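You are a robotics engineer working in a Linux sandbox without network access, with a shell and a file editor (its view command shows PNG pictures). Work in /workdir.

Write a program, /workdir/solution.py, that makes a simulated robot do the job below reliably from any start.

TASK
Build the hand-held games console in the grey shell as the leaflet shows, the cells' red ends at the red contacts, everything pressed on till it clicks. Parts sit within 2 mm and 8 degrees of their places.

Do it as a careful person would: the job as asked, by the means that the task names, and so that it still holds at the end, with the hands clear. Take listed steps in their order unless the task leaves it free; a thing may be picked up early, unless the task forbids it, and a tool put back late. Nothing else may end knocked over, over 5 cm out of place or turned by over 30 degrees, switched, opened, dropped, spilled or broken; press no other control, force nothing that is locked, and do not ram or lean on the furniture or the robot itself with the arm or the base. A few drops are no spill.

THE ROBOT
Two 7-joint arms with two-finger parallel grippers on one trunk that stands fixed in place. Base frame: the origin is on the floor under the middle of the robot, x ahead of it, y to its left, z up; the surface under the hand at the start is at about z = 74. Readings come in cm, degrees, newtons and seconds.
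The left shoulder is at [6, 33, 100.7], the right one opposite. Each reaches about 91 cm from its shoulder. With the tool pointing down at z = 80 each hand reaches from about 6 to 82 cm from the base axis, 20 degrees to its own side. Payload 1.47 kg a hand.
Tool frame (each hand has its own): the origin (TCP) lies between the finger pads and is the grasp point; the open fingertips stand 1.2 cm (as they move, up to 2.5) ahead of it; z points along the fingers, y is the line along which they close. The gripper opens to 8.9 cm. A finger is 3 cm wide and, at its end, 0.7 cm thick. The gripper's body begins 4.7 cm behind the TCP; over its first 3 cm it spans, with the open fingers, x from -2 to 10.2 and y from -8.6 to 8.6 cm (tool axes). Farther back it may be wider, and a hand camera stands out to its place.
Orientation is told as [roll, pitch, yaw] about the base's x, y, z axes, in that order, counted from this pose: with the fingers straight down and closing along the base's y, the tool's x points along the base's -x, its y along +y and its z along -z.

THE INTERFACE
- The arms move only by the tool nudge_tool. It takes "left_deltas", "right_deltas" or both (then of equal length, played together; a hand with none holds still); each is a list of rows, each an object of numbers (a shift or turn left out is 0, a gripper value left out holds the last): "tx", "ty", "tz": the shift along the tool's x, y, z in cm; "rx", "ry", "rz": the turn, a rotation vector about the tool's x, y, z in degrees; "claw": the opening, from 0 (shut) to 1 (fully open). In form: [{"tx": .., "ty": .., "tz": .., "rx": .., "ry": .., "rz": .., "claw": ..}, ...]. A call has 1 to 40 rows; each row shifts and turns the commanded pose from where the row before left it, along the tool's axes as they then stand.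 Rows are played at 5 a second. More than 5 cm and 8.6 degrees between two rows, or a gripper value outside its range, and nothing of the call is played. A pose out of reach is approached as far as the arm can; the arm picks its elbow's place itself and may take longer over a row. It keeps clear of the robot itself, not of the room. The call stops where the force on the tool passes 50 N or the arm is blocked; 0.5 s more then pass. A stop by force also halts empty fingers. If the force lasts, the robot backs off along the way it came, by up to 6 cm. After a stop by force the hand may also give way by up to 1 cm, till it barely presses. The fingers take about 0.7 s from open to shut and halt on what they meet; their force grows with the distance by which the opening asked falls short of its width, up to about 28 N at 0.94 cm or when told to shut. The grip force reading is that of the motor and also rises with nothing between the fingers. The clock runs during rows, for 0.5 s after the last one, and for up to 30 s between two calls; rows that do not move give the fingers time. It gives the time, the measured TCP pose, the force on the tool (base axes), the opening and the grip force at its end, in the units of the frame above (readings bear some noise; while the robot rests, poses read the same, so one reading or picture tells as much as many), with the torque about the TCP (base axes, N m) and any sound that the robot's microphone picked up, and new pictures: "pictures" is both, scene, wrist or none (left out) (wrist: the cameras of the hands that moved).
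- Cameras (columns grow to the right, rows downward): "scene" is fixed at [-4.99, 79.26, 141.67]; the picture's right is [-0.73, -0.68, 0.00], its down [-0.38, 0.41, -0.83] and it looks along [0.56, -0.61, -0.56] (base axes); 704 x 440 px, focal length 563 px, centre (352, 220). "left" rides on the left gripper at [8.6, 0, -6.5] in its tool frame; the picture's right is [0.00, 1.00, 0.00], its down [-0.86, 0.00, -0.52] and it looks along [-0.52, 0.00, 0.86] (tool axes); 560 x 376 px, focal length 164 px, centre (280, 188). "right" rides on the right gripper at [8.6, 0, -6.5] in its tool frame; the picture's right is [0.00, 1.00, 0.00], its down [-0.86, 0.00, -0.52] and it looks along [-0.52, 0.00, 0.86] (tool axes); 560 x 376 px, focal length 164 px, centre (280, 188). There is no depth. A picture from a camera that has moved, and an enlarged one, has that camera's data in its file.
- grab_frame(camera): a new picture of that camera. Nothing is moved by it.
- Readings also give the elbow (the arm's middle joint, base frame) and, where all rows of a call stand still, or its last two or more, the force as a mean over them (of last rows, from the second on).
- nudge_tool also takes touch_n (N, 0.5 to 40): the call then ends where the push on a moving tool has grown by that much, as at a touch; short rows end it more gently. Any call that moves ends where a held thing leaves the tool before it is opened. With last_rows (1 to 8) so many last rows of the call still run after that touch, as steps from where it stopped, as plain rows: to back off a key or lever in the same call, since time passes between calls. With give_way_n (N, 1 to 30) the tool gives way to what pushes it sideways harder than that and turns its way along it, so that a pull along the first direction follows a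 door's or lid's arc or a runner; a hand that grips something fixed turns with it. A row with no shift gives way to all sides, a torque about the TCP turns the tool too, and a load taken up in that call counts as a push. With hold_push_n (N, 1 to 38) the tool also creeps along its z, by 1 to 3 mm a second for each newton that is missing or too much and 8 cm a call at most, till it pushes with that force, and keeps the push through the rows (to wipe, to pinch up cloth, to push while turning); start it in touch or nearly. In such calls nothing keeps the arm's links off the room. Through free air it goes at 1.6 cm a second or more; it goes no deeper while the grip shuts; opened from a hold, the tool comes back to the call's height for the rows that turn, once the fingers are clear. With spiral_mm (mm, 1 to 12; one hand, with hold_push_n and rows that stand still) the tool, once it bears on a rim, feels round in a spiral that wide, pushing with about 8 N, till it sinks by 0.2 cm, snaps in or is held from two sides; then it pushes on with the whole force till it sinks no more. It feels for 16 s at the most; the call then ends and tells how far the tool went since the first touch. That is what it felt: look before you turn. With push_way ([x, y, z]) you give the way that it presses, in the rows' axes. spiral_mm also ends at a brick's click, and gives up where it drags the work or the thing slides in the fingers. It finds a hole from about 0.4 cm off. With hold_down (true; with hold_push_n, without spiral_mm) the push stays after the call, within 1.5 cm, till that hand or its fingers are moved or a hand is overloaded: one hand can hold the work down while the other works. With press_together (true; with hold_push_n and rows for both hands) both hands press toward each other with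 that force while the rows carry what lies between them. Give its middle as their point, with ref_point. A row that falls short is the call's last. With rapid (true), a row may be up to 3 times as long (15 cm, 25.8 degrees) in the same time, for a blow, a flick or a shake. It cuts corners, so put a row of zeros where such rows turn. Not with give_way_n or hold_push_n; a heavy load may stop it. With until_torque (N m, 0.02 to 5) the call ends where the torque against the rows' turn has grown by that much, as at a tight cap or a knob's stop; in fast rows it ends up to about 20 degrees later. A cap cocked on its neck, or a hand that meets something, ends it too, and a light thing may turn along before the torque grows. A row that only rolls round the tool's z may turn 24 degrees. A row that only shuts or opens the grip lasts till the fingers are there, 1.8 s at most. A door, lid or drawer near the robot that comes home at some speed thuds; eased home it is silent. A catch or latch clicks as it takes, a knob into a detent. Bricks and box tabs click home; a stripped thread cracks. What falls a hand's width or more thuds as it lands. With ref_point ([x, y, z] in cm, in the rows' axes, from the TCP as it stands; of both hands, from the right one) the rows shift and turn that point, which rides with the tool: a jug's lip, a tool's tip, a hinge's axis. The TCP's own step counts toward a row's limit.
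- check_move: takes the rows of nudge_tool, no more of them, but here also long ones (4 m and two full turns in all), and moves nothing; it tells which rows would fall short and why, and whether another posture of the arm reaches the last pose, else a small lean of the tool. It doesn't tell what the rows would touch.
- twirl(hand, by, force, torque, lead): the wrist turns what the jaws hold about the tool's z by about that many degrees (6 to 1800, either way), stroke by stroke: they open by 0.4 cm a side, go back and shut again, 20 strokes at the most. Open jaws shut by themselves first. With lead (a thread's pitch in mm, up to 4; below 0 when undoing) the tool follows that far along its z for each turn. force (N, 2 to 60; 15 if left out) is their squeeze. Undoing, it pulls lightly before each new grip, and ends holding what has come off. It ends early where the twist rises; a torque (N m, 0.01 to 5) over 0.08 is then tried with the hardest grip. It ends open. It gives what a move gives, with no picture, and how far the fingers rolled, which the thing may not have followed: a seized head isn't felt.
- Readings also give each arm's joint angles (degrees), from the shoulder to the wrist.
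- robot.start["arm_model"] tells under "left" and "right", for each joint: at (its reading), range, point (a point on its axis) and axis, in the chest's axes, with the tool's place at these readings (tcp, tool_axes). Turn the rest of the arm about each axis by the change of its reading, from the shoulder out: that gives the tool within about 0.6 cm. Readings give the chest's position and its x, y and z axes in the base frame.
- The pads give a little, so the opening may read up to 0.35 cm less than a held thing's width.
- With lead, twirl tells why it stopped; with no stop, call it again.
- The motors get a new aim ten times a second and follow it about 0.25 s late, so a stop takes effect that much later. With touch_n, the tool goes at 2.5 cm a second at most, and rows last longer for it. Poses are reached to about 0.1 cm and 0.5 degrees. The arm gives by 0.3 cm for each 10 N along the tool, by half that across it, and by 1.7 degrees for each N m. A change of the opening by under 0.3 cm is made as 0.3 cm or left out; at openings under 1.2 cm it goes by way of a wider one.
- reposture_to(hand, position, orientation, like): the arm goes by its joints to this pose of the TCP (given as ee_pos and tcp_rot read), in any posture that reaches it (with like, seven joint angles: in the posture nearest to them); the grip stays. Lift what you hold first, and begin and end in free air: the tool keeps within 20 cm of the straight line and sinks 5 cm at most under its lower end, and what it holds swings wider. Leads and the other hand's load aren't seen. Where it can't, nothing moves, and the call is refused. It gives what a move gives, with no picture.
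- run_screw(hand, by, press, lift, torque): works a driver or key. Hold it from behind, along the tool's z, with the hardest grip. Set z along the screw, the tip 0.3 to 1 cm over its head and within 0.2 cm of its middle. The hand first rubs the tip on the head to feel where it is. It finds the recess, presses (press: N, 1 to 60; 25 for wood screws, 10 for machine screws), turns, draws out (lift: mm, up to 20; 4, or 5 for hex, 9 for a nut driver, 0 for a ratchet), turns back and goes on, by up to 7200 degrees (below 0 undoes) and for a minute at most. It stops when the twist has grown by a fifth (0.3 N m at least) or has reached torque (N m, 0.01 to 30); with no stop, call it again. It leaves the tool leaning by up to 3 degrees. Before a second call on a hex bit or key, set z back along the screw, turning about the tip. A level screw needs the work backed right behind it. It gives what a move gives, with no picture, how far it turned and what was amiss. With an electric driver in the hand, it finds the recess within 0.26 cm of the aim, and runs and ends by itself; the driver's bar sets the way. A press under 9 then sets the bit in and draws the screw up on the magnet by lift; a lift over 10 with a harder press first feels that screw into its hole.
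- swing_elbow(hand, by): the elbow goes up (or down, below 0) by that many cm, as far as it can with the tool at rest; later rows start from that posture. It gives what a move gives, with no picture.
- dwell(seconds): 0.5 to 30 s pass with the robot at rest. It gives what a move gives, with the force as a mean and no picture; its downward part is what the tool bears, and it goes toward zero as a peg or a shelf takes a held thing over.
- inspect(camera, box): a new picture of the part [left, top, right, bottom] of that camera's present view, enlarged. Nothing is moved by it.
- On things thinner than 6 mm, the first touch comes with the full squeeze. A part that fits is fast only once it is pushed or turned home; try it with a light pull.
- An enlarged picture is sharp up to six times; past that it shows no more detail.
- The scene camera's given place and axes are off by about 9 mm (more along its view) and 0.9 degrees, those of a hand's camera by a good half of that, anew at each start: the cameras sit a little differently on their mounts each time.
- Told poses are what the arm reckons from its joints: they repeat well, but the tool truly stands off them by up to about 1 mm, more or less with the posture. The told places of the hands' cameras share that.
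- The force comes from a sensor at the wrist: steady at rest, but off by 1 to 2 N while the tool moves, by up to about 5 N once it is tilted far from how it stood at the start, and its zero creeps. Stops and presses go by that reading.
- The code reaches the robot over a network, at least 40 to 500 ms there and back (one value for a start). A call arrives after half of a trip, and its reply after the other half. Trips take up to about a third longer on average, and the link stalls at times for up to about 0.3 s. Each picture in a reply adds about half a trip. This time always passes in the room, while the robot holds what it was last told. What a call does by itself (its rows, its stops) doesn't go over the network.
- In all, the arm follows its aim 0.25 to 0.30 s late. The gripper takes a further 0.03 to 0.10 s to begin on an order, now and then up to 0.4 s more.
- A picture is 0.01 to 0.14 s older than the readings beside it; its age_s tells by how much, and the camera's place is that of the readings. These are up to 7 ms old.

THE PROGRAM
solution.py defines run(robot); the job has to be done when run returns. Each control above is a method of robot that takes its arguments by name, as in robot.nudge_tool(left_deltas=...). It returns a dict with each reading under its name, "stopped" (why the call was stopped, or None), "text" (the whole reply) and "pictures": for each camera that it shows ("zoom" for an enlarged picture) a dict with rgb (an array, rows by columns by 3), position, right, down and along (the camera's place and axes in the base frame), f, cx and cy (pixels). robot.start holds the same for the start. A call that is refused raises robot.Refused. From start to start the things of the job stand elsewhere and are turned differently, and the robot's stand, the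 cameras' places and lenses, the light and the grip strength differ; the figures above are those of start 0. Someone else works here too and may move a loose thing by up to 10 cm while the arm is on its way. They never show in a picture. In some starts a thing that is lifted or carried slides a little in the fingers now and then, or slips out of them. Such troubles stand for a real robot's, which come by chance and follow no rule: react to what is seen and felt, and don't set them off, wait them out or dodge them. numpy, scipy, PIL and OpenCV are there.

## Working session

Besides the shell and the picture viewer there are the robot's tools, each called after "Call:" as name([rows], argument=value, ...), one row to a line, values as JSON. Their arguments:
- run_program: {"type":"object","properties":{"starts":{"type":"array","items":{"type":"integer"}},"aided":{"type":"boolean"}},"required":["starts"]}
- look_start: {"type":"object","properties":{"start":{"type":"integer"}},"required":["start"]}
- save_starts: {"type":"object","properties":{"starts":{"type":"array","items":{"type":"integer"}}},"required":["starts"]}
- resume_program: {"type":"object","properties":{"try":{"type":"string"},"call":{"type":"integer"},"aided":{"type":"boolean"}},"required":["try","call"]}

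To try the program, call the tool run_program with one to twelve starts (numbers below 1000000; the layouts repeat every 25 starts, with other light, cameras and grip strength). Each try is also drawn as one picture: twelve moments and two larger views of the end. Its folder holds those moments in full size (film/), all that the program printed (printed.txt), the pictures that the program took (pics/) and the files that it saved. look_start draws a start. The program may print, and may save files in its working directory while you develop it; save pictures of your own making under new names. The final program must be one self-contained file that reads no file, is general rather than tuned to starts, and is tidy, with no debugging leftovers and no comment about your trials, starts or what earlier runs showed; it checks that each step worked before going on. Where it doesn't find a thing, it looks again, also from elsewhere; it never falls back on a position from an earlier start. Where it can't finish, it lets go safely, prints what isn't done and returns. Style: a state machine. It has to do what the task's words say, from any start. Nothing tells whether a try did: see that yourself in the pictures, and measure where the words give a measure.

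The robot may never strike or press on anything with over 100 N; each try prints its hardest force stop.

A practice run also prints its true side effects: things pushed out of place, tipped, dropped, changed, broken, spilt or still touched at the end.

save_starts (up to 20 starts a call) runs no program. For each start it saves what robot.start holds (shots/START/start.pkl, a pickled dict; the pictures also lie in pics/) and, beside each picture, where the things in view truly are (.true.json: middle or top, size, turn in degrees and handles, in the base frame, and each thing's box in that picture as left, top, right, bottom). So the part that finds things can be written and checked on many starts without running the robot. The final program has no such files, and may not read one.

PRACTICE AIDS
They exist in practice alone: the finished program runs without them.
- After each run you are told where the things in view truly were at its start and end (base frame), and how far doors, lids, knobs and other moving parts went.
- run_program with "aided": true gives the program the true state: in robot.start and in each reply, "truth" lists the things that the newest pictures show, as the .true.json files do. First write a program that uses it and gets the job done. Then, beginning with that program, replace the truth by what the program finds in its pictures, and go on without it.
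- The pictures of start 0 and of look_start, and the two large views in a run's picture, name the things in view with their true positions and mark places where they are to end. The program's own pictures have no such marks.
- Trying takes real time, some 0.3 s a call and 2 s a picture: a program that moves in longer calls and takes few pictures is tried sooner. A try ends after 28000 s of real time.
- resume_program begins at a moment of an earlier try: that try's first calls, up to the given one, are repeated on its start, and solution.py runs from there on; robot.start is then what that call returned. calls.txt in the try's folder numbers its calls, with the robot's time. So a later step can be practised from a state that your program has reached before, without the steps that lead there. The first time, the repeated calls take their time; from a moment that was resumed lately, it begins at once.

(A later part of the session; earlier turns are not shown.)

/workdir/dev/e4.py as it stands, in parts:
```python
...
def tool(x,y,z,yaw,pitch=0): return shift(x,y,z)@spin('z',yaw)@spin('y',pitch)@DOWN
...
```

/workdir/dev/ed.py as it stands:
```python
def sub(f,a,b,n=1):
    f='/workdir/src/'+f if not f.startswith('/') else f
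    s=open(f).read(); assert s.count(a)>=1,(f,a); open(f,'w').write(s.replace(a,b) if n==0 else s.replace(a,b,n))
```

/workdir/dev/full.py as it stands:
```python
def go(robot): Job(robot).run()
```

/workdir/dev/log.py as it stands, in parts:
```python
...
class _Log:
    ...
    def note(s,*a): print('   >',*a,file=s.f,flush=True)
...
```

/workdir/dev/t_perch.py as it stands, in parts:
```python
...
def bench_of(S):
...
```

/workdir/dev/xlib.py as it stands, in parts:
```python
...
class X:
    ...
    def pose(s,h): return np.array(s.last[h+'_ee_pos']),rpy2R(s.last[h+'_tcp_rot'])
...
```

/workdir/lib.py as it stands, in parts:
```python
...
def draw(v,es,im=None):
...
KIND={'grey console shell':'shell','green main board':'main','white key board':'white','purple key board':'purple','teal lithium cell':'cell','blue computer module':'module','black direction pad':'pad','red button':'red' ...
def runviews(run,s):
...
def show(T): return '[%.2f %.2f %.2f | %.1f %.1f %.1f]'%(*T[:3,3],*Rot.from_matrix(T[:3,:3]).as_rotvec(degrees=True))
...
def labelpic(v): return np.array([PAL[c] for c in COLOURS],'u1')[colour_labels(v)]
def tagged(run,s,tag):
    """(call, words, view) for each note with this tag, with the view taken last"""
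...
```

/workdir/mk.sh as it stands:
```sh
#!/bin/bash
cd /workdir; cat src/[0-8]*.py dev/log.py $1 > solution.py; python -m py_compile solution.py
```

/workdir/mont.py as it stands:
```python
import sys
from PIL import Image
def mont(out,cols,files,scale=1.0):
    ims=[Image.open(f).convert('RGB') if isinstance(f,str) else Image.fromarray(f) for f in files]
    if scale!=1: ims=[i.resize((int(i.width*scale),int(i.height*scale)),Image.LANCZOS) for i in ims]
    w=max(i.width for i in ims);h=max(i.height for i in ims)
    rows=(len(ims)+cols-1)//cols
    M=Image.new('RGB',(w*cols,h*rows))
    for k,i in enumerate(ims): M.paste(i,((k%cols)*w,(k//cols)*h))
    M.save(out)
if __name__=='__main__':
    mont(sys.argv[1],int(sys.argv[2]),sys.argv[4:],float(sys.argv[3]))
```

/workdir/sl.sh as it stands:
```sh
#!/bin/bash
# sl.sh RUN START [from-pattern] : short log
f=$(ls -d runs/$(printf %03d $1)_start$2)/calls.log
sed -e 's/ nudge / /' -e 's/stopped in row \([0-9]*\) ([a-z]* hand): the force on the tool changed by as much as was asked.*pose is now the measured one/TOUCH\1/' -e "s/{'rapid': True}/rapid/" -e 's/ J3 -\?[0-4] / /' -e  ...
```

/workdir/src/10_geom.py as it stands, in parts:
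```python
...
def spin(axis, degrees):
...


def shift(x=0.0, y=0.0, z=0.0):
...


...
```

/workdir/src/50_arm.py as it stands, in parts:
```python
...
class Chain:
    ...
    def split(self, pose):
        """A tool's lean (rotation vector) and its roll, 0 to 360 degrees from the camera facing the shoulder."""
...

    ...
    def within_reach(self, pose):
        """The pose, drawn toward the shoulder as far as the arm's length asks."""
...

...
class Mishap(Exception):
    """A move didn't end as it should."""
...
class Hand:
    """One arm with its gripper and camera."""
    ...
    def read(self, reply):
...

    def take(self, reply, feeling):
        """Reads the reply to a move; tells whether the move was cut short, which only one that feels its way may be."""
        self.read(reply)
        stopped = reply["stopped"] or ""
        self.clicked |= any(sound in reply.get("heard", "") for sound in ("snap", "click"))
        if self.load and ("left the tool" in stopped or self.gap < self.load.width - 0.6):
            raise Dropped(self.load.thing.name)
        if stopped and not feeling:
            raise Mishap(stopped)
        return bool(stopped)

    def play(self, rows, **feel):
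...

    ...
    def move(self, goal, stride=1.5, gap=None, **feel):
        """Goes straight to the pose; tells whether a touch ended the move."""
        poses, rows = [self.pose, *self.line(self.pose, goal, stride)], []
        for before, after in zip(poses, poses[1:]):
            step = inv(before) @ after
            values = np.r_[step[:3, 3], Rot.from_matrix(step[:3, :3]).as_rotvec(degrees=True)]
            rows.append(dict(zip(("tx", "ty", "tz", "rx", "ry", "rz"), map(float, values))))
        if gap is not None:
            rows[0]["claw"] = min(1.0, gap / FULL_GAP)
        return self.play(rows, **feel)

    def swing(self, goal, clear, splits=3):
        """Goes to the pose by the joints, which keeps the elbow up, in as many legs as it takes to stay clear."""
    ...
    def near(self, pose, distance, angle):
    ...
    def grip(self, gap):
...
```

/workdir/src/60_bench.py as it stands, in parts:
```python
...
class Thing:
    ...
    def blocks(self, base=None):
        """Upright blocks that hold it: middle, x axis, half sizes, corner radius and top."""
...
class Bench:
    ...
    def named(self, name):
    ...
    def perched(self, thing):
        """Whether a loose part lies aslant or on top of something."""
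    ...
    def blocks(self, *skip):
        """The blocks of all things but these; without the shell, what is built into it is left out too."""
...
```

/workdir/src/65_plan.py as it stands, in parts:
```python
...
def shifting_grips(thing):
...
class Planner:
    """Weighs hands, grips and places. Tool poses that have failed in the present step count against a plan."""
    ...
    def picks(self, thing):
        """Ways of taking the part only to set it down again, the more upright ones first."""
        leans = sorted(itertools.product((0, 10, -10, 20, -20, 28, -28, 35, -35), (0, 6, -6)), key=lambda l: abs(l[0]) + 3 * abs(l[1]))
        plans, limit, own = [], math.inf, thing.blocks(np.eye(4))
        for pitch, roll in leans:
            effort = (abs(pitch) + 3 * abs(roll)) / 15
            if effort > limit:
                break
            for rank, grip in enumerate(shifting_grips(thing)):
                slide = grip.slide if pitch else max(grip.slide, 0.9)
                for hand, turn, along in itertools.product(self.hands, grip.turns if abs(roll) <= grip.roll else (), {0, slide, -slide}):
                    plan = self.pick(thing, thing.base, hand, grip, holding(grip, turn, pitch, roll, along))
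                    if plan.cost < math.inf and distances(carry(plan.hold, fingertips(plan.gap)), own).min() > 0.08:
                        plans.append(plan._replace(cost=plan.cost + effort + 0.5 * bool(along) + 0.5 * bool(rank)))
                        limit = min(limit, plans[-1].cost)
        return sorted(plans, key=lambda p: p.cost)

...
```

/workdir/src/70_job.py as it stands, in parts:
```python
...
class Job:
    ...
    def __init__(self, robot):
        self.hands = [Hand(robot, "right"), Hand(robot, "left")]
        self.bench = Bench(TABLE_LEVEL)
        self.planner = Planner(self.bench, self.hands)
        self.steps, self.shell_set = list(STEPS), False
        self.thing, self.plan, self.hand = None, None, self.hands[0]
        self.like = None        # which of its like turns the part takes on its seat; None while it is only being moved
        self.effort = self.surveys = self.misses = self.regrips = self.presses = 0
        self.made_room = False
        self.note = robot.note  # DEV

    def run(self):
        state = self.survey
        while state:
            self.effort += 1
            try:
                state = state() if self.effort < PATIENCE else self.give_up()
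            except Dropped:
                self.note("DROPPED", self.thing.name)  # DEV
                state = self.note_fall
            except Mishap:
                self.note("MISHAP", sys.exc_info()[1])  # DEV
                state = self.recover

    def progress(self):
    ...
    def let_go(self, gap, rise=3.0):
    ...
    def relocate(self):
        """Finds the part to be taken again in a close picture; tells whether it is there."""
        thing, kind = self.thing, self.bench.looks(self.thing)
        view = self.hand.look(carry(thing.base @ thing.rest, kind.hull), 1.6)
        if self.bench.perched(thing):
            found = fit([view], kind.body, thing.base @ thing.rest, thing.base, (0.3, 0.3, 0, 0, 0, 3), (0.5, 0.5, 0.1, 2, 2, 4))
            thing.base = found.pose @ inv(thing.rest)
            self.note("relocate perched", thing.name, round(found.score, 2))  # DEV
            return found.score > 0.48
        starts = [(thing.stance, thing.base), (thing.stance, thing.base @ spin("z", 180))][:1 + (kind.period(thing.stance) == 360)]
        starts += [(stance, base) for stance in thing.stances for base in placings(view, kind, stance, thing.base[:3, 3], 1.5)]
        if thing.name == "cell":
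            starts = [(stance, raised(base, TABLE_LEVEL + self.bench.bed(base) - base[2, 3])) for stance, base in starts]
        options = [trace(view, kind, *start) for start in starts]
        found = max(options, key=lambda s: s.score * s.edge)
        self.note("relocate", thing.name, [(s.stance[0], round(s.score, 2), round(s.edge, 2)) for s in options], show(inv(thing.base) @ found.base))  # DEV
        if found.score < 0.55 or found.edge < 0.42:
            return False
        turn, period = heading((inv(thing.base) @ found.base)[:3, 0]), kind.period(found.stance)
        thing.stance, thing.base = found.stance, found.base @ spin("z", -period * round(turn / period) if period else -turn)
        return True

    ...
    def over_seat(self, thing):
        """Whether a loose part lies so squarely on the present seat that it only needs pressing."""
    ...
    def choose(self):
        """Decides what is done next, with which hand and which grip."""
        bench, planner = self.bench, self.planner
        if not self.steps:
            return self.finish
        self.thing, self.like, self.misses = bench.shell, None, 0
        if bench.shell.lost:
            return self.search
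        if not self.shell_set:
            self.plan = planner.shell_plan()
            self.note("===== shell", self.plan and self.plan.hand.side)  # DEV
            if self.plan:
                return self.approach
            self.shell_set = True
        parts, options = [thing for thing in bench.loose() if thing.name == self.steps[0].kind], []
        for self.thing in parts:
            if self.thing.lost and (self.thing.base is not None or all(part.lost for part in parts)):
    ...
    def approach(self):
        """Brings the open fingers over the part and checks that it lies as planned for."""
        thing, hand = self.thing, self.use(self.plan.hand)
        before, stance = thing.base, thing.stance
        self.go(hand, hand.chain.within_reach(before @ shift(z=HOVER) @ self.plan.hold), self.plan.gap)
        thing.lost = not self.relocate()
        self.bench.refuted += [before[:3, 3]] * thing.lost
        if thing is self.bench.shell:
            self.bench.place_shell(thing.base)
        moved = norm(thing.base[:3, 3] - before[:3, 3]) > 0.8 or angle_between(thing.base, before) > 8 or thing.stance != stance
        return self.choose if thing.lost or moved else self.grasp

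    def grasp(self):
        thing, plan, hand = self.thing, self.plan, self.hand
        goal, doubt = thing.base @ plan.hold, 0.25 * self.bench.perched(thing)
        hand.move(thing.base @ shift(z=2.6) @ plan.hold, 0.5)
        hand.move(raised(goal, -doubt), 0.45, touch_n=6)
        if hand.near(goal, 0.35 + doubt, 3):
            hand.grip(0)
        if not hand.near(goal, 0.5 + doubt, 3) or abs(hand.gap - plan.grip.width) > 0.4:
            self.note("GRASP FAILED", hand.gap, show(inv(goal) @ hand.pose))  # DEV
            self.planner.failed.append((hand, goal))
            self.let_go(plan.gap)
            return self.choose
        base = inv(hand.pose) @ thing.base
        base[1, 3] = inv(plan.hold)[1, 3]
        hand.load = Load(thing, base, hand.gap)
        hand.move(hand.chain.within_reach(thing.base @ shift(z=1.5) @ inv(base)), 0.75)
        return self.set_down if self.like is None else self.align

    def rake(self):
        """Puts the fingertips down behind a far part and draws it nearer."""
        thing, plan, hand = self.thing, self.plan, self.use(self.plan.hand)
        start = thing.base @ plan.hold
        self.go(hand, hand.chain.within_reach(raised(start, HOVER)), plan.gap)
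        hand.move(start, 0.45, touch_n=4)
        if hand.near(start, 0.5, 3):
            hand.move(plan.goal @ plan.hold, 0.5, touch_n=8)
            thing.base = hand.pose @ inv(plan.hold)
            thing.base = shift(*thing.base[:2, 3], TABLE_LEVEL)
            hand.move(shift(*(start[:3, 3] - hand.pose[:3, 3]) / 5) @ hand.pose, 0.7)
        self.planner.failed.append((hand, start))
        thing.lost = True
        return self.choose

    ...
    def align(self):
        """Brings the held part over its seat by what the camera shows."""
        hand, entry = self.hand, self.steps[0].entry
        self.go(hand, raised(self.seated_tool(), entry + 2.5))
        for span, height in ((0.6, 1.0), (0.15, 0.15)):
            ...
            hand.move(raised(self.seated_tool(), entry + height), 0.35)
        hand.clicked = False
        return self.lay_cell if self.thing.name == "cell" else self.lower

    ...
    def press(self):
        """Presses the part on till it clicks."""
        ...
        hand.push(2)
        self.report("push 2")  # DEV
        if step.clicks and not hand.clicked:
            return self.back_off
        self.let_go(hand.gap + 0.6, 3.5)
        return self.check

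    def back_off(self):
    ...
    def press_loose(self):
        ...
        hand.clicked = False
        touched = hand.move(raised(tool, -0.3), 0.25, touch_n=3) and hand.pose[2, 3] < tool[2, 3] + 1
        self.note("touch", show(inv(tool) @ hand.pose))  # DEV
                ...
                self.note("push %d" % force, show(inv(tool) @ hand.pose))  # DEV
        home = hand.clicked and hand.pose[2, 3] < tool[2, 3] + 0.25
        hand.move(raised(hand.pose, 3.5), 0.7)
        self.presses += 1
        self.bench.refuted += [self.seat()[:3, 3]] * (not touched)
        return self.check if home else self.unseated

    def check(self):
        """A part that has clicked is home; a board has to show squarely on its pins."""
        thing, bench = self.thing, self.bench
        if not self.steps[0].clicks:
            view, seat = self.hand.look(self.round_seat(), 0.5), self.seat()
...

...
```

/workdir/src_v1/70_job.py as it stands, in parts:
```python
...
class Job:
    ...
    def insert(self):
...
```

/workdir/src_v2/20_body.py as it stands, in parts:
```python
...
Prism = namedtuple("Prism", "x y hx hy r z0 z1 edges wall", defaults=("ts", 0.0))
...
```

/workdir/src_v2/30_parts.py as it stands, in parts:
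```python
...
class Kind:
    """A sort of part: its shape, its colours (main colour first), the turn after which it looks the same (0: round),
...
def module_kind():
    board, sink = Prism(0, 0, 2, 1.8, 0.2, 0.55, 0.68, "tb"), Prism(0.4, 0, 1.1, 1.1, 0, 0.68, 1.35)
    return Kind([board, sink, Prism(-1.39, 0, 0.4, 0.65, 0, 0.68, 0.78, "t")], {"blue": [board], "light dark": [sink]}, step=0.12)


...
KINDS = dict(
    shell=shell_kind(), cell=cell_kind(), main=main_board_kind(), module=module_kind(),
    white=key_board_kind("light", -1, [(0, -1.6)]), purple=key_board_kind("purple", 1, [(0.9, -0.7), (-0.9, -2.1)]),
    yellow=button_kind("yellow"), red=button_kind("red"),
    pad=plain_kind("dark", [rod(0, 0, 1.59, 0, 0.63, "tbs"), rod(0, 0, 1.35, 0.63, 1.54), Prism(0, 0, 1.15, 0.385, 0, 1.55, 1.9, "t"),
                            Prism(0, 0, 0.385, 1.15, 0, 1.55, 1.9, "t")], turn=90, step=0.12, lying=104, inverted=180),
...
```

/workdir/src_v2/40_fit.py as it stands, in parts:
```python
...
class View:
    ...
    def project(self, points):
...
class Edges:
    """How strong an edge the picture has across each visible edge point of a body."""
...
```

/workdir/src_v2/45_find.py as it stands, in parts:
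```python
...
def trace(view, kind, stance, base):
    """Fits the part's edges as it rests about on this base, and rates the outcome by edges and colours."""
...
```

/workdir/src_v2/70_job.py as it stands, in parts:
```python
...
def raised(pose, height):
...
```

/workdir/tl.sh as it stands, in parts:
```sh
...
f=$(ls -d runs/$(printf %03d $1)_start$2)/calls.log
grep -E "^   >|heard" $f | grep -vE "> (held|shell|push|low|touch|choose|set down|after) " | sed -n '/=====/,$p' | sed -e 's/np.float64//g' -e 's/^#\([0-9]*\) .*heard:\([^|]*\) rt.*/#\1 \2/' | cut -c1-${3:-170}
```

View /workdir/v/a.png

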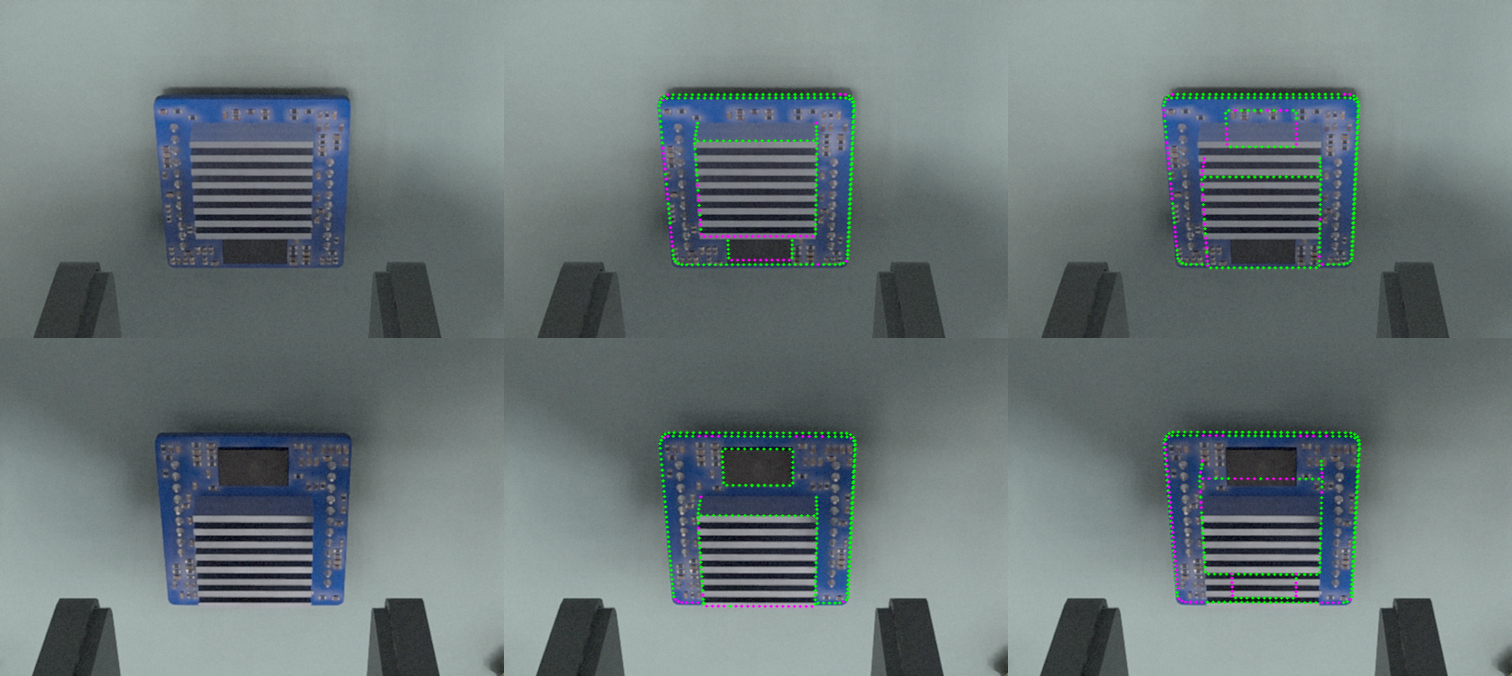

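```bash
cd /workdir; python - <<'EOF'
import sys; sys.path.insert(0,'dev')
from ed import sub
sub('30_parts.py','''    return Kind([board, sink, Prism(-1.39, 0, 0.4, 0.65, 0, 0.68, 0.78, "t")], {"blue": [board], "light dark": [sink]}, step=0.12)''',
'''    chip, fins = Prism(-1.39, 0, 0.4, 0.65, 0, 0.68, 0.78, "t"), sink._replace(z0=sink.z1)
    return Kind([board, sink, chip], {"blue": [board], "dark": [chip], "light dark blue": [sink], "light dark": [fins]}, step=0.12)''')
EOF
cat > t.py <<'EOF'
from lib import *
import collections
R=collections.defaultdict(list); INV={v:k for k,v in KIND.items()}
for f in sorted(glob.glob('runs/01[2-6]_start*/log.pkl'))[int(sys.argv[1])::2]:
    run,s=int(f[5:8]),int(f.split('start')[1].split('/')[0]); cnt=collections.Counter()
    for n,w,v in tagged(run,s,'relocate'):
        name=w[0]
        if name not in('module','main','white','purple','orange','cream'): continue
        cnt[name]+=1
        if cnt[name]>3: continue
        t=[t for t in v.truth or [] if t['name']==INV[name]]
        if not t or t[0]['foot_top_z'][0]>74.1: continue
        t=t[0]; K=KINDS[name]; base=shift(*t['centre'][:2],74)@spin('z',t['yaw'])
        a,b=[trace(v,K,'upright',x) for x in (base,base@spin('z',180))]
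        R[name].append((round(a.score*a.edge/(b.score*b.edge),2),round(a.score,2),round(a.edge,2),run,s,n))
for k in R: print(k,len(R[k]),sorted(R[k])[:3],'min score',min(x[1] for x in R[k]),'edge',min(x[2] for x in R[k]))
EOF
cp t.py dev/t_flip.py; (python t.py 0 > v/a.txt & python t.py 1 > v/b.txt; wait); cat v/a.txt v/b.txt | sed 's/np.float64//g'
```

```text
main 17 [(1.42, 0.87, 0.87, 13, 1, 122), (1.43, 0.81, 0.82, 16, 30, 86), (1.44, 0.8, 0.8, 16, 26, 197)] min score 0.79 edge 0.76
module 14 [(0.93, 0.29, 0.58, 13, 1, 246), (1.0, 0.32, 0.5, 13, 1, 255), (1.27, 0.77, 0.61, 13, 3, 194)] min score 0.29 edge 0.5
white 9 [(2.69, 0.81, 0.76, 14, 4, 130), (2.73, 0.87, 0.77, 16, 26, 298), (3.08, 0.85, 0.68, 12, 6, 159)] min score 0.78 edge 0.67
purple 10 [(3.3, 0.8, 0.78, 14, 4, 232), (3.56, 0.8, 0.82, 14, 10, 276), (3.82, 0.79, 0.81, 16, 30, 275)] min score 0.79 edge 0.74
orange 8 [(1.3, 0.78, 0.64, 14, 10, 554), (1.31, 0.84, 0.67, 12, 6, 320), (1.32, 0.85, 0.69, 16, 30, 554)] min score 0.78 edge 0.64
cream 5 [(1.59, 0.9, 0.84, 14, 10, 647), (1.66, 0.91, 0.84, 12, 0, 386), (1.68, 0.87, 0.64, 12, 6, 392)] min score 0.87 edge 0.64Traceback (most recent call last):
  File "/workdir/t.py", line 15, in <module>
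    R[name].append((round(a.score*a.edge/(b.score*b.edge),2),round(a.score,2),round(a.edge,2),run,s,n))
                          ~~~~~~~~~~~~~~^^~~~~~~~~~~~~~~~
ZeroDivisionError: float division by zero
```

```bash
cd /workdir; sed -i "s/if not t or t\[0\]\['foot_top_z'\]\[0\]>74.1/if not t or t[0]['tilt']>5 or t[0]['foot_top_z'][0]>74.1/; s/(b.score\*b.edge)/(b.score*b.edge+1e-6)/" t.py; cp t.py dev/t_flip.py; (python t.py 0 > v/a.txt & python t.py 1 > v/b.txt; wait); cat v/a.txt v/b.txt | sed 's/np.float64//g' | grep -v "^white\|^purple"
```

```text
main 17 [(1.42, 0.87, 0.87, 13, 1, 122), (1.43, 0.81, 0.82, 16, 30, 86), (1.44, 0.8, 0.8, 16, 26, 197)] min score 0.79 edge 0.76
module 12 [(1.27, 0.77, 0.61, 13, 3, 194), (1.29, 0.78, 0.62, 12, 6, 122), (1.38, 0.85, 0.75, 12, 0, 108)] min score 0.77 edge 0.61
orange 8 [(1.3, 0.78, 0.64, 14, 10, 554), (1.31, 0.84, 0.67, 12, 6, 320), (1.32, 0.85, 0.69, 16, 30, 554)] min score 0.78 edge 0.64
cream 5 [(1.59, 0.9, 0.84, 14, 10, 647), (1.66, 0.91, 0.84, 12, 0, 386), (1.68, 0.87, 0.64, 12, 6, 392)] min score 0.87 edge 0.64
main 14 [(1.45, 0.82, 0.78, 13, 7, 139), (1.45, 0.84, 0.83, 12, 9, 86), (1.48, 0.8, 0.77, 13, 10, 119)] min score 0.73 edge 0.59
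module 16 [(0.0, 0.0, 0.0, 16, 33, 179), (0.96, 0.82, 0.56, 14, 11, 120), (1.14, 0.84, 0.6, 14, 11, 116)] min score 0.0 edge 0.0
orange 11 [(1.3, 0.86, 0.72, 12, 4, 353), (1.32, 0.9, 0.76, 12, 4, 337), (1.34, 0.84, 0.62, 16, 33, 489)] min score 0.79 edge 0.53
cream 9 [(1.63, 0.91, 0.84, 14, 7, 610), (1.63, 0.91, 0.87, 12, 4, 376), (1.67, 0.92, 0.88, 14, 11, 703)] min score 0.88 edge 0.72
```

```bash
cd /workdir; cat > t.py <<'EOF'
from lib import *
ims=[]
K=KINDS['module']
for run,s,ns in((14,11,(116,120)),(16,27,(185,)),(13,3,(194,))):
  V=runviews(run,s)
  for n in ns:
    v=V[n]; t=[t for t in v.truth if 'module' in t['name']][0]
    base=shift(*t['centre'][:2],74)@spin('z',t['yaw'])
    a,b=[trace(v,K,'upright',x) for x in (base,base@spin('z',180))]
    print(run,s,n,show(a.base),t['centre'],np.round([a.score,a.edge,b.score,b.edge],2))
    c=v.project(a.base[None,:3,3]+(0,0,.7))[0][0].astype(int); sl=np.s_[max(0,c[1]-140):c[1]+140,max(0,c[0]-150):c[0]+150]
    ims+= [draw(v,Edges(v,K.body,a.base,0.3))[sl].copy(),labelpic(v)[sl].copy()]
mont('v/a.png',4,ims,1.1)
EOF
python t.py; grep -n "TORTURE DROP comp" -A12 runs/016_start33/calls.log | grep ">" | cut -c1-160
```

```text
14 11 116 [52.69 -2.10 74.00 | -0.0 -0.0 16.0] [52.7, -2.0, 74.7] [0.84 0.6  0.71 0.63]
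14 11 120 [52.80 -2.07 74.00 | -0.0 -0.0 15.6] [52.7, -2.0, 74.7] [0.82 0.56 0.73 0.65]
16 27 185 [52.20 -20.11 74.00 | 0.0 -0.0 119.7] [52.1, -20.1, 74.7] [0.85 0.64 0.71 0.67]
13 3 194 [74.02 -26.83 74.00 | 0.0 -0.0 175.3] [73.8, -26.8, 74.7] [0.77 0.61 0.68 0.55]
288:   > TORTURE DROP computer module seat [0.08 1.78 5.59 | -0.1 -0.1 0.1]
291-   > DROPPED module
292-   > choose at 196
298-   > search level module True upright [45.38 2.67 74.00 | 0.0 0.0 -10.0]
299-   > search module False upright [45.84 3.16 76.63 | -2.9 0.8 -13.0]
300-   > TRUTH blue computer module [45.8, 3.2, 77.2] -13.0 1 [76.5, 77.9]
```

View /workdir/v/a.png

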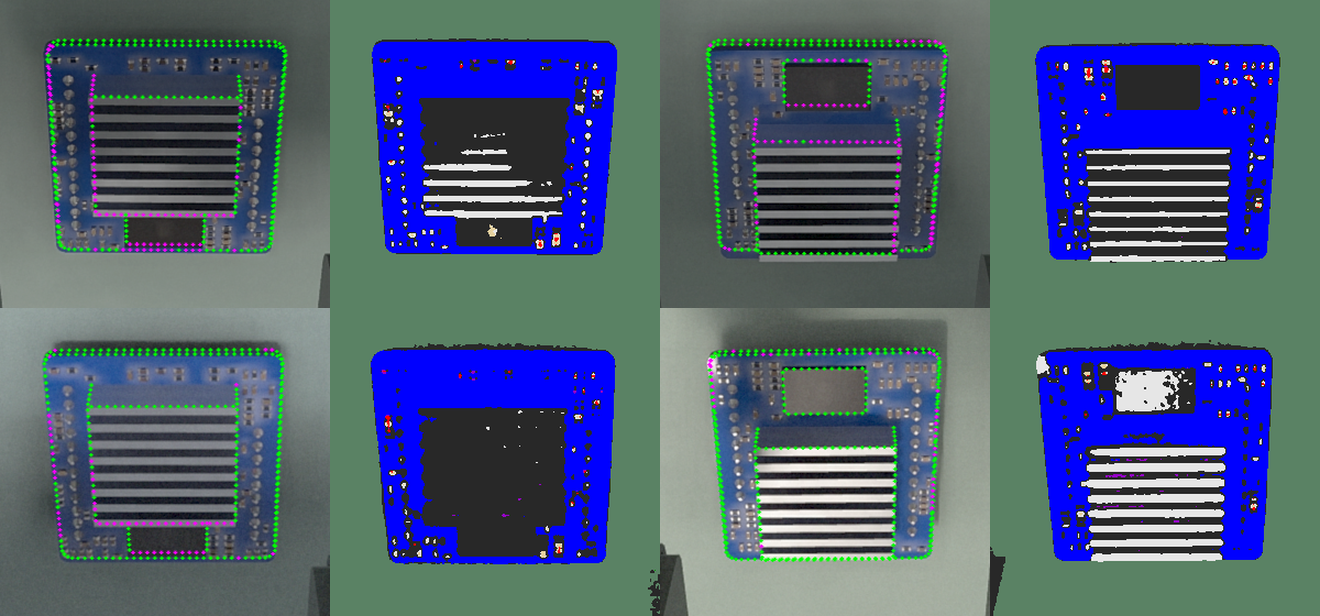

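```bash
cd /workdir; ./sl.sh 16 30 | awk '/TRUTH orange/{f=1} /PUT ASIDE/{if(f)exit} f' | cut -c1-200 | grep -v "^   > \(search\|choose\)" | head -40
cat > t.py <<'EOF'
from lib import *
sys.path.insert(0,'dev')
from t_perch import bench_of
L=pickle.load(open('runs/016_start26/log.pkl','rb')); S=pickle.load(open('runs/016_start26/states.pkl','rb'))
n=max(S); 
for n in sorted(S)[-2:]:
    b=bench_of(S[n]); t=b.named('red'); print(n,t.lost,t.stance,show(inv(b.named('purple').base)@t.base))
V=runviews(16,26); ks=sorted(V)[-2:]
ims=[]
for k in ks:
    v=V[k]; im=draw(v,Edges(v,t.kind.body,t.base@t.rest,0.3)); c=v.project(t.base[None,:3,3])[0][0].astype(int); ims.append(im[max(0,c[1]-80):c[1]+80,max(0,c[0]-100):c[0]+100].copy())
mont('v/a.png',2,ims,2.5)
EOF
python t.py
```

```text
   > TRUTH orange grip cover [50.4 4.3 77.4] 177.0 0 [76.4 78.3]
#568 t982.8 repos  l n0 [41.96 48.05 97.07] [0.1 0.2 179.8] F[-0.4 -0.3 0.9] g8.87/0 J7 -23 
#569 t985.5 repos  r n0 [50.41 4.18 83.25] [0.0 0.2 -93.8] F[-0.7 0.1 -0.2] g4.17/0 J3 -11 J7 -51 
#570 t987.8  r n1 [50.4 4.34 82.94] [-0.2 -0.2 -93.8] F[-0.4 -0.1 -0.8] g3.37/0 J3 -11 J7 -51 
#571 t990.5 touch_n: 3 r n11 [50.34 4.29 80.79] [0.0 0.1 -93.8] F[-0.2 0.4 -0.1] g3.37/0 J3 -10 J7 -51 stopped in row 11 (right hand): the force on the tool changed by as much as was asked; the comman
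   > touch [0.02 -0.04 -0.25 | 0.0 0.1 -0.0]
#572 t992.1 hold_push_n: 14 r n5 [50.48 4.39 80.72] [0.1 0.4 -93.8] F[-3.7 -2.7 14.3] g3.43/2 J3 -10 J7 -51 
   > push 14 [0.13 0.09 -0.18 | -0.1 0.4 -0.0]
#573 t994.4 hold_push_n: 24 r n5 [50.63 4.6 80.59] [0.6 0.8 -93.8] F[-4.3 -2.1 22.3] g3.25/4 J3 -10 J7 -51 heard: snap
   > push 24 [0.35 0.23 -0.05 | -0.6 0.8 -0.0]
#574 t995.7  r n5 [50.38 4.29 81.88] [0.0 -0.2 -93.8] F[-0.4 0.3 -0.3] g3.40/0 J3 -10 J7 -50 stopped in row 5 (right hand): the held thing left the tool
   > MISHAP stopped in row 5 (right hand): the held thing left the tool
#575 t997.5 touch_n: 15 r n6 [50.36 4.31 84.92] [0.0 -0.2 -93.7] F[-0.5 0.6 -0.7] g3.40/0 J3 -10 J7 -50 
#576 t1001.9 repos  r n0 [50.35 4.32 83.3] [0.0 -0.2 86.3] F[-0.3 -0.2 -0.4] g3.40/0 J3 -13 J7 128 
#577 t1002.7  r n1 [50.43 4.21 82.94] [0.3 0.2 85.9] F[-0.6 0.0 0.0] g3.40/0 J3 -13 J7 129 
#578 t1005.6 touch_n: 3 r n11 [50.46 4.3 80.68] [-0.4 0.1 86.4] F[0.0 0.7 0.5] g3.40/0 J3 -12 J7 128 stopped in row 11 (right hand): the force on the tool changed by as much as was asked; the commande
   > touch [-0.04 -0.08 -0.14 | 0.4 0.1 -0.2]
#579 t1007.3 hold_push_n: 14 r n5 [50.6 4.41 80.62] [-0.5 -0.2 86.4] F[-2.9 -2.0 13.1] g3.43/2 J3 -12 J7 128 
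   > push 14 [-0.16 -0.21 -0.08 | 0.5 -0.2 -0.2]
#580 t1009.6 hold_push_n: 24 r n5 [50.81 4.58 80.63] [-0.8 -0.5 86.4] F[-3.8 -1.9 22.1] g3.32/4 J3 -12 J7 128 
   > push 24 [-0.34 -0.41 -0.09 | 0.8 -0.5 -0.2]
#581 t1011.2 hold_push_n: 34 r n5 [50.95 4.59 80.68] [-0.6 -0.6 86.4] F[-0.6 -0.9 1.6] g3.37/0 J3 -12 J7 128 stopped in row 5 (right hand): the held thing left the tool
   > push 34 [-0.36 -0.55 -0.14 | 0.6 -0.6 -0.2]
#582 t1012.8  r n5 [50.92 4.69 84.17] [-0.8 -0.7 86.4] F[-0.3 0.3 -1.0] g3.37/0 J3 -13 J7 128 
   > UNSEATED
#583 t1016.3 repos  r n0 [48.22 -4.07 88.98] [0.0 10.0 -139.8] F[-0.1 0.8 -1.0] g3.37/0 J3 -7 J7 -8 
#584 t1018.0  r n1 [48.24 -4.08 88.98] [0.0 10.0 -139.8] F[-0.3 0.5 -0.9] g8.87/0 J3 -7 J7 -8 
#586 t1020.0 repos  r n0 [41.86 3.51 89.06] [0.0 10.0 -139.8] F[0.2 0.3 -0.5] g8.87/0 J3 -10 J7 5 
#588 t1026.9 repos  r n0 [40.71 -3.64 89.03] [0.1 10.1 -133.5] F[0.4 0.4 -0.8] g8.87/0 J3 -12 J7 -7 
#590 t1028.2 repos  r n0 [33.45 3.26 89.05] [0.2 10.1 -133.5] F[0.2 0.7 -1.3] g8.87/0 J7 9 
   > TRUTH orange grip cover [51.3 4.8 77.3] 177.0 0 [76.3 78.2]
   > ===== orange grip cover stage right 0.7
#592 t1038.3 repos  r n0 [51.2 4.91 82.85] [-2.2 -0.4 86.9] F[-0.8 0.3 -0.3] g8.87/0 J3 -12 J7 129 
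#593 t1039.3  r n1 [51.15 4.9 82.84] [-2.2 -0.4 87.1] F[-0.2 0.1 -0.3] g7.07/0 J3 -12 J7 129 
   > relocate perched orange 0.8
#595 t1040.7  r n3 [51.19 5.0 81.54] [-0.4 0.5 87.1] F[-0.2 -0.1 -0.7] g7.07/0 J3 -12 J7 128 
#596 t1042.8 touch_n: 6 r n7 [51.29 5.02 78.83] [-0.1 0.9 87.1] F[-0.4 0.5 -0.5] g7.07/0 J3 -11 J7 128 
#597 t1044.5  r n1 [51.27 5.03 78.85] [-0.1 0.9 86.7] F[-1.2 -0.3 2.3] g5.64/28 J3 -11 J7 128 
#598 t1045.9  r n3 [51.27 4.99 80.23] [0.0 0.7 86.7] F[-0.4 0.2 -4.1] g5.64/28 J3 -12 J7 128 
#599 t1046.9  r n2 [51.37 4.96 82.17] [0.0 0.6 86.7] F[-0.2 0.3 -3.8] g5.64/28 J3 -12 J7 128 
495 True lying [-3.34 -10.59 0.39 | -10.1 -0.6 -168.4]
501 False lying [-1.35 -0.17 0.41 | -0.7 0.1 -176.4]
```

View /workdir/v/a.png

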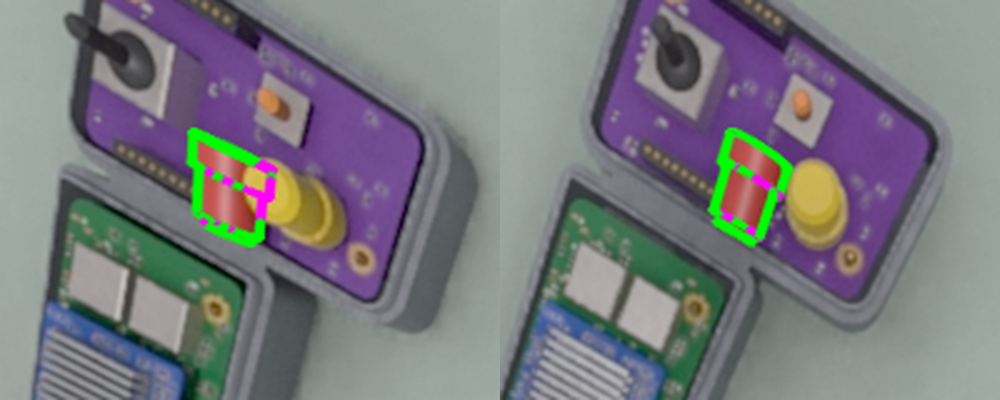

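```bash
cd /workdir; python - <<'EOF'
import sys; sys.path.insert(0,'dev')
from ed import sub
J='70_job.py'; A='50_arm.py'; P='65_plan.py'
sub('30_parts.py','"dark": [chip], "light dark blue"','"dark light": [chip], "light dark blue"')
sub(J,"        found = max(options, key=lambda s: s.score * s.edge)\n",
"        found = max(options, key=lambda s: s.score * s.edge ** 0.5 * (1 + 0.1 * self.revisions * (s is options[0])))\n")
sub(J,'''        """Finds the part to be taken again in a close picture; tells whether it is there."""''',
'''        """Finds the part to be taken again in a close picture; tells whether it is there.

        The more often close pictures have overturned how it was thought to lie, the more that thought counts.
        """''')
sub(J,"self.regrips = self.presses = 0\n        self.made_room = False\n        self.note","self.regrips = self.presses = self.revisions = 0\n        self.made_room = False\n        self.note")
sub(J,"        return self.choose if thing.lost or moved else self.grasp\n","        self.revisions = self.revisions + 1 if moved else 0\n        return self.choose if thing.lost or moved else self.grasp\n")
# a stop that only tells of a thing leaving empty fingers
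sub(A,'''        if stopped and not feeling:
            raise Mishap(stopped)
''','''        if stopped and not feeling and "left the tool" not in stopped:
            raise Mishap(stopped)
''')
sub(A,'''        return self.play(rows, **feel)

    def swing''','''        stopped = self.play(rows, **feel)
        return self.move(goal, stride, gap) if stopped and not feel else stopped

    def swing''')
sub(A,'''        """Reads the reply to a move; tells whether the move was cut short, which only one that feels its way may be."""''',
'''        """Reads the reply to a move; tells whether a touch, or a pressed part coming free of the fingertips, cut it short."""''')
# click bookkeeping
sub(J,'''                self.note("DROPPED", self.thing.name)  # DEV
                state = self.note_fall
''','''                self.note("DROPPED", self.thing.name)  # DEV
                state = self.release if self.hand.clicked else self.note_fall
''')
sub(J,"                state = self.recover\n","                state = self.release if self.hand.clicked else self.recover\n")
sub(J,"        hand.clicked = False\n        return self.lay_cell","        return self.lay_cell")
sub(J,'''        if step.clicks and not hand.clicked:
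            return self.back_off
        self.let_go(hand.gap + 0.6, 3.5)
        return self.check
''','''        return self.back_off if step.clicks and not hand.clicked else self.release

    def release(self):
        """Takes the hand off the seated part."""
        self.let_go(self.hand.gap + 0.6, 3.5)
        return self.check
''')
sub(J,"        hand.clicked = False\n        touched =","        touched =")
sub(J,"        home = hand.clicked and hand.pose[2, 3] < tool[2, 3] + 0.25\n","        hand.clicked &= hand.pose[2, 3] < tool[2, 3] + 0.25\n")
sub(J,"        return self.check if home else self.unseated\n","        return self.check if hand.clicked else self.unseated\n")
sub(J,"        thing, bench = self.thing, self.bench\n        if not self.steps[0].clicks:","        thing, bench, self.hand.clicked = self.thing, self.bench, False\n        if not self.steps[0].clicks:")
sub(J,'''        hand.move(raised(goal, -doubt), 0.45, touch_n=6)
''','''        unloaded = hand.force[2]
        hand.move(raised(goal, -doubt), 0.45, touch_n=6)
''')
sub(J,'''        hand.move(hand.chain.within_reach(thing.base @ shift(z=1.5) @ inv(base)), 0.75)
        return self.set_down''','''        hand.move(hand.chain.within_reach(thing.base @ shift(z=1.5) @ inv(base)), 0.75)
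        self.note("weight", thing.name, round(unloaded - hand.force[2], 1))  # DEV
        if doubt and unloaded - hand.force[2] > 2.2:
            return self.put_back
        return self.set_down''')
sub(J,'''    def rake(self):''','''    def put_back(self):
        """The shell has come along with the part. If that sits squarely on its seat, it is fast there."""
        hand, goal = self.hand, self.thing.base @ self.plan.hold
        hand.move(raised(goal, -0.5), 0.3, touch_n=6)
        self.planner.failed.append((hand, goal))
        self.let_go(self.plan.gap)
        return self.check if self.steps[0].clicks and self.over_seat(self.thing) else self.choose

    def rake(self):''')
sub(P,'''        plans, limit, own = [], math.inf, thing.blocks(np.eye(4))
''','''        plans, limit, own = [], math.inf, thing.blocks(np.eye(4))
        grips = list(enumerate(shifting_grips(thing)))
        if self.bench.perched(thing) and thing.stance == "lying":
            grips += [(6, grip._replace(tip=grip.tip + 0.7, floor=grip.floor + 0.6)) for _, grip in grips]
''')
sub(P,"            for rank, grip in enumerate(shifting_grips(thing)):","            for rank, grip in grips:")
sub(P,"0.5 * bool(along) + 0.5 * bool(rank)","0.5 * bool(along) + 0.5 * rank")
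EOF
cat > t.py <<'EOF'
from lib import *
sys.path.insert(0,'dev')
from t_perch import bench_of
L=pickle.load(open('runs/016_start26/log.pkl','rb')); S=pickle.load(open('runs/016_start26/states.pkl','rb'))
class R: start=L[0][2]
hands=[Hand(R,'right'),Hand(R,'left')]
b=bench_of(S[max(S)]); t=b.named('red'); p=Planner(b,hands); t0=time.time()
for x in p.picks(t)[:4]: print(round(x.cost,1),x.hand.side,x.grip,x.gap,show(x.hold))
print(time.time()-t0)
EOF
python t.py; grep -n "clicked" src/*.py
```

```text
3.6 right Grip(turns=(90, 270), x=0, y=0, width=1.95, tip=0.8999999999999999, floor=0.72, slide=0.0, roll=0) 3.45 [-0.00 -0.00 3.35 | -127.3 127.3 0.0]
3.9 right Grip(turns=(90, 270), x=0, y=0, width=1.95, tip=0.8999999999999999, floor=0.72, slide=0.0, roll=0) 3.45 [0.00 0.90 3.35 | -127.3 127.3 0.0]
4.0 left Grip(turns=(90, 270), x=0, y=0, width=1.95, tip=0.8999999999999999, floor=0.72, slide=0.0, roll=0) 3.45 [-0.00 -0.00 3.35 | -127.3 127.3 0.0]
4.0 left Grip(turns=(90, 270), x=0, y=0, width=1.95, tip=0.8999999999999999, floor=0.72, slide=0.0, roll=0) 3.45 [0.00 0.00 3.35 | 127.3 127.3 -0.0]
0.7591972351074219
src/50_arm.py:114:        self.load, self.clicked = None, False
src/50_arm.py:126:        self.clicked |= any(sound in reply.get("heard", "") for sound in ("snap", "click"))
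src/70_job.py:38:                state = self.release if self.hand.clicked else self.note_fall
src/70_job.py:41:                state = self.release if self.hand.clicked else self.recover
src/70_job.py:401:        if not hand.clicked and 0.26 < self.height() < 1.1:
src/70_job.py:404:        return self.press if hand.clicked or -0.35 < self.height() <= 0.26 else self.back_off
src/70_job.py:410:            if not hand.clicked:
src/70_job.py:415:        return self.back_off if step.clicks and not hand.clicked else self.release
src/70_job.py:454:            if not hand.clicked:
src/70_job.py:457:        hand.clicked &= hand.pose[2, 3] < tool[2, 3] + 0.25
src/70_job.py:461:        return self.check if hand.clicked else self.unseated
src/70_job.py:464:        """A part that has clicked is home; a board has to show squarely on its pins."""
src/70_job.py:465:        thing, bench, self.hand.clicked = self.thing, self.bench, False
```

```bash
cd /workdir; python - <<'EOF'
import sys; sys.path.insert(0,'dev')
from ed import sub
J='70_job.py'
sub(J,"        thing, bench, self.hand.clicked = self.thing, self.bench, False\n","        thing, bench = self.thing, self.bench\n")
sub(J,"        self.thing, self.like, self.misses = bench.shell, None, 0\n","        self.thing, self.like, self.misses = bench.shell, None, 0\n        for hand in self.hands:\n            hand.clicked = False\n")
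sub(J,"""            hand.grip(0)
        if not hand.near(goal, 0.5 + doubt""","""            hand.grip(0)
        if hand.clicked:
            return self.release
        if not hand.near(goal, 0.5 + doubt""")
EOF
cat > res.py <<'EOF'
# res.py RUN : outcome of each start from the logged truth, and the unusual events
import sys,glob,re,collections
run=int(sys.argv[1])
for d in sorted(glob.glob('/workdir/runs/%03d_start*'%run),key=lambda d:int(d.split('start')[1])):
    t=open(d+'/calls.log').read()
    ev=collections.Counter(re.findall(r'> (DROPPED|MISHAP|GRASP FAILED|BACK OFF|PUT ASIDE|UNSEATED|MAKE ROOM|NOT AT GOAL|spiral|search level)',t))
    ev['REFUSED']=t.count('REFUSED'); ev['thud']=t.count('thud')
    hard=re.findall(r'hardest press[^:]*: (\d+)',t)
    print(d.split('start')[1],open(d+'/printed.txt').read().strip()[-60:],'snaps',t.count('snap'),'plans',t.count('====='),{k:v for k,v in ev.items() if v},hard[-1:] )
EOF
python res.py 12; ./mk.sh dev/full.py
```

```text
0 The console is built. snaps 11 plans 20 {'spiral': 5, 'BACK OFF': 5, 'PUT ASIDE': 3} []
4 The console is built. snaps 11 plans 22 {'spiral': 2, 'BACK OFF': 2, 'PUT ASIDE': 1} []
6 The console is built. snaps 11 plans 23 {'spiral': 4, 'BACK OFF': 3, 'PUT ASIDE': 2} []
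9 The console is built. snaps 11 plans 22 {'spiral': 5, 'BACK OFF': 3, 'PUT ASIDE': 1} []
```

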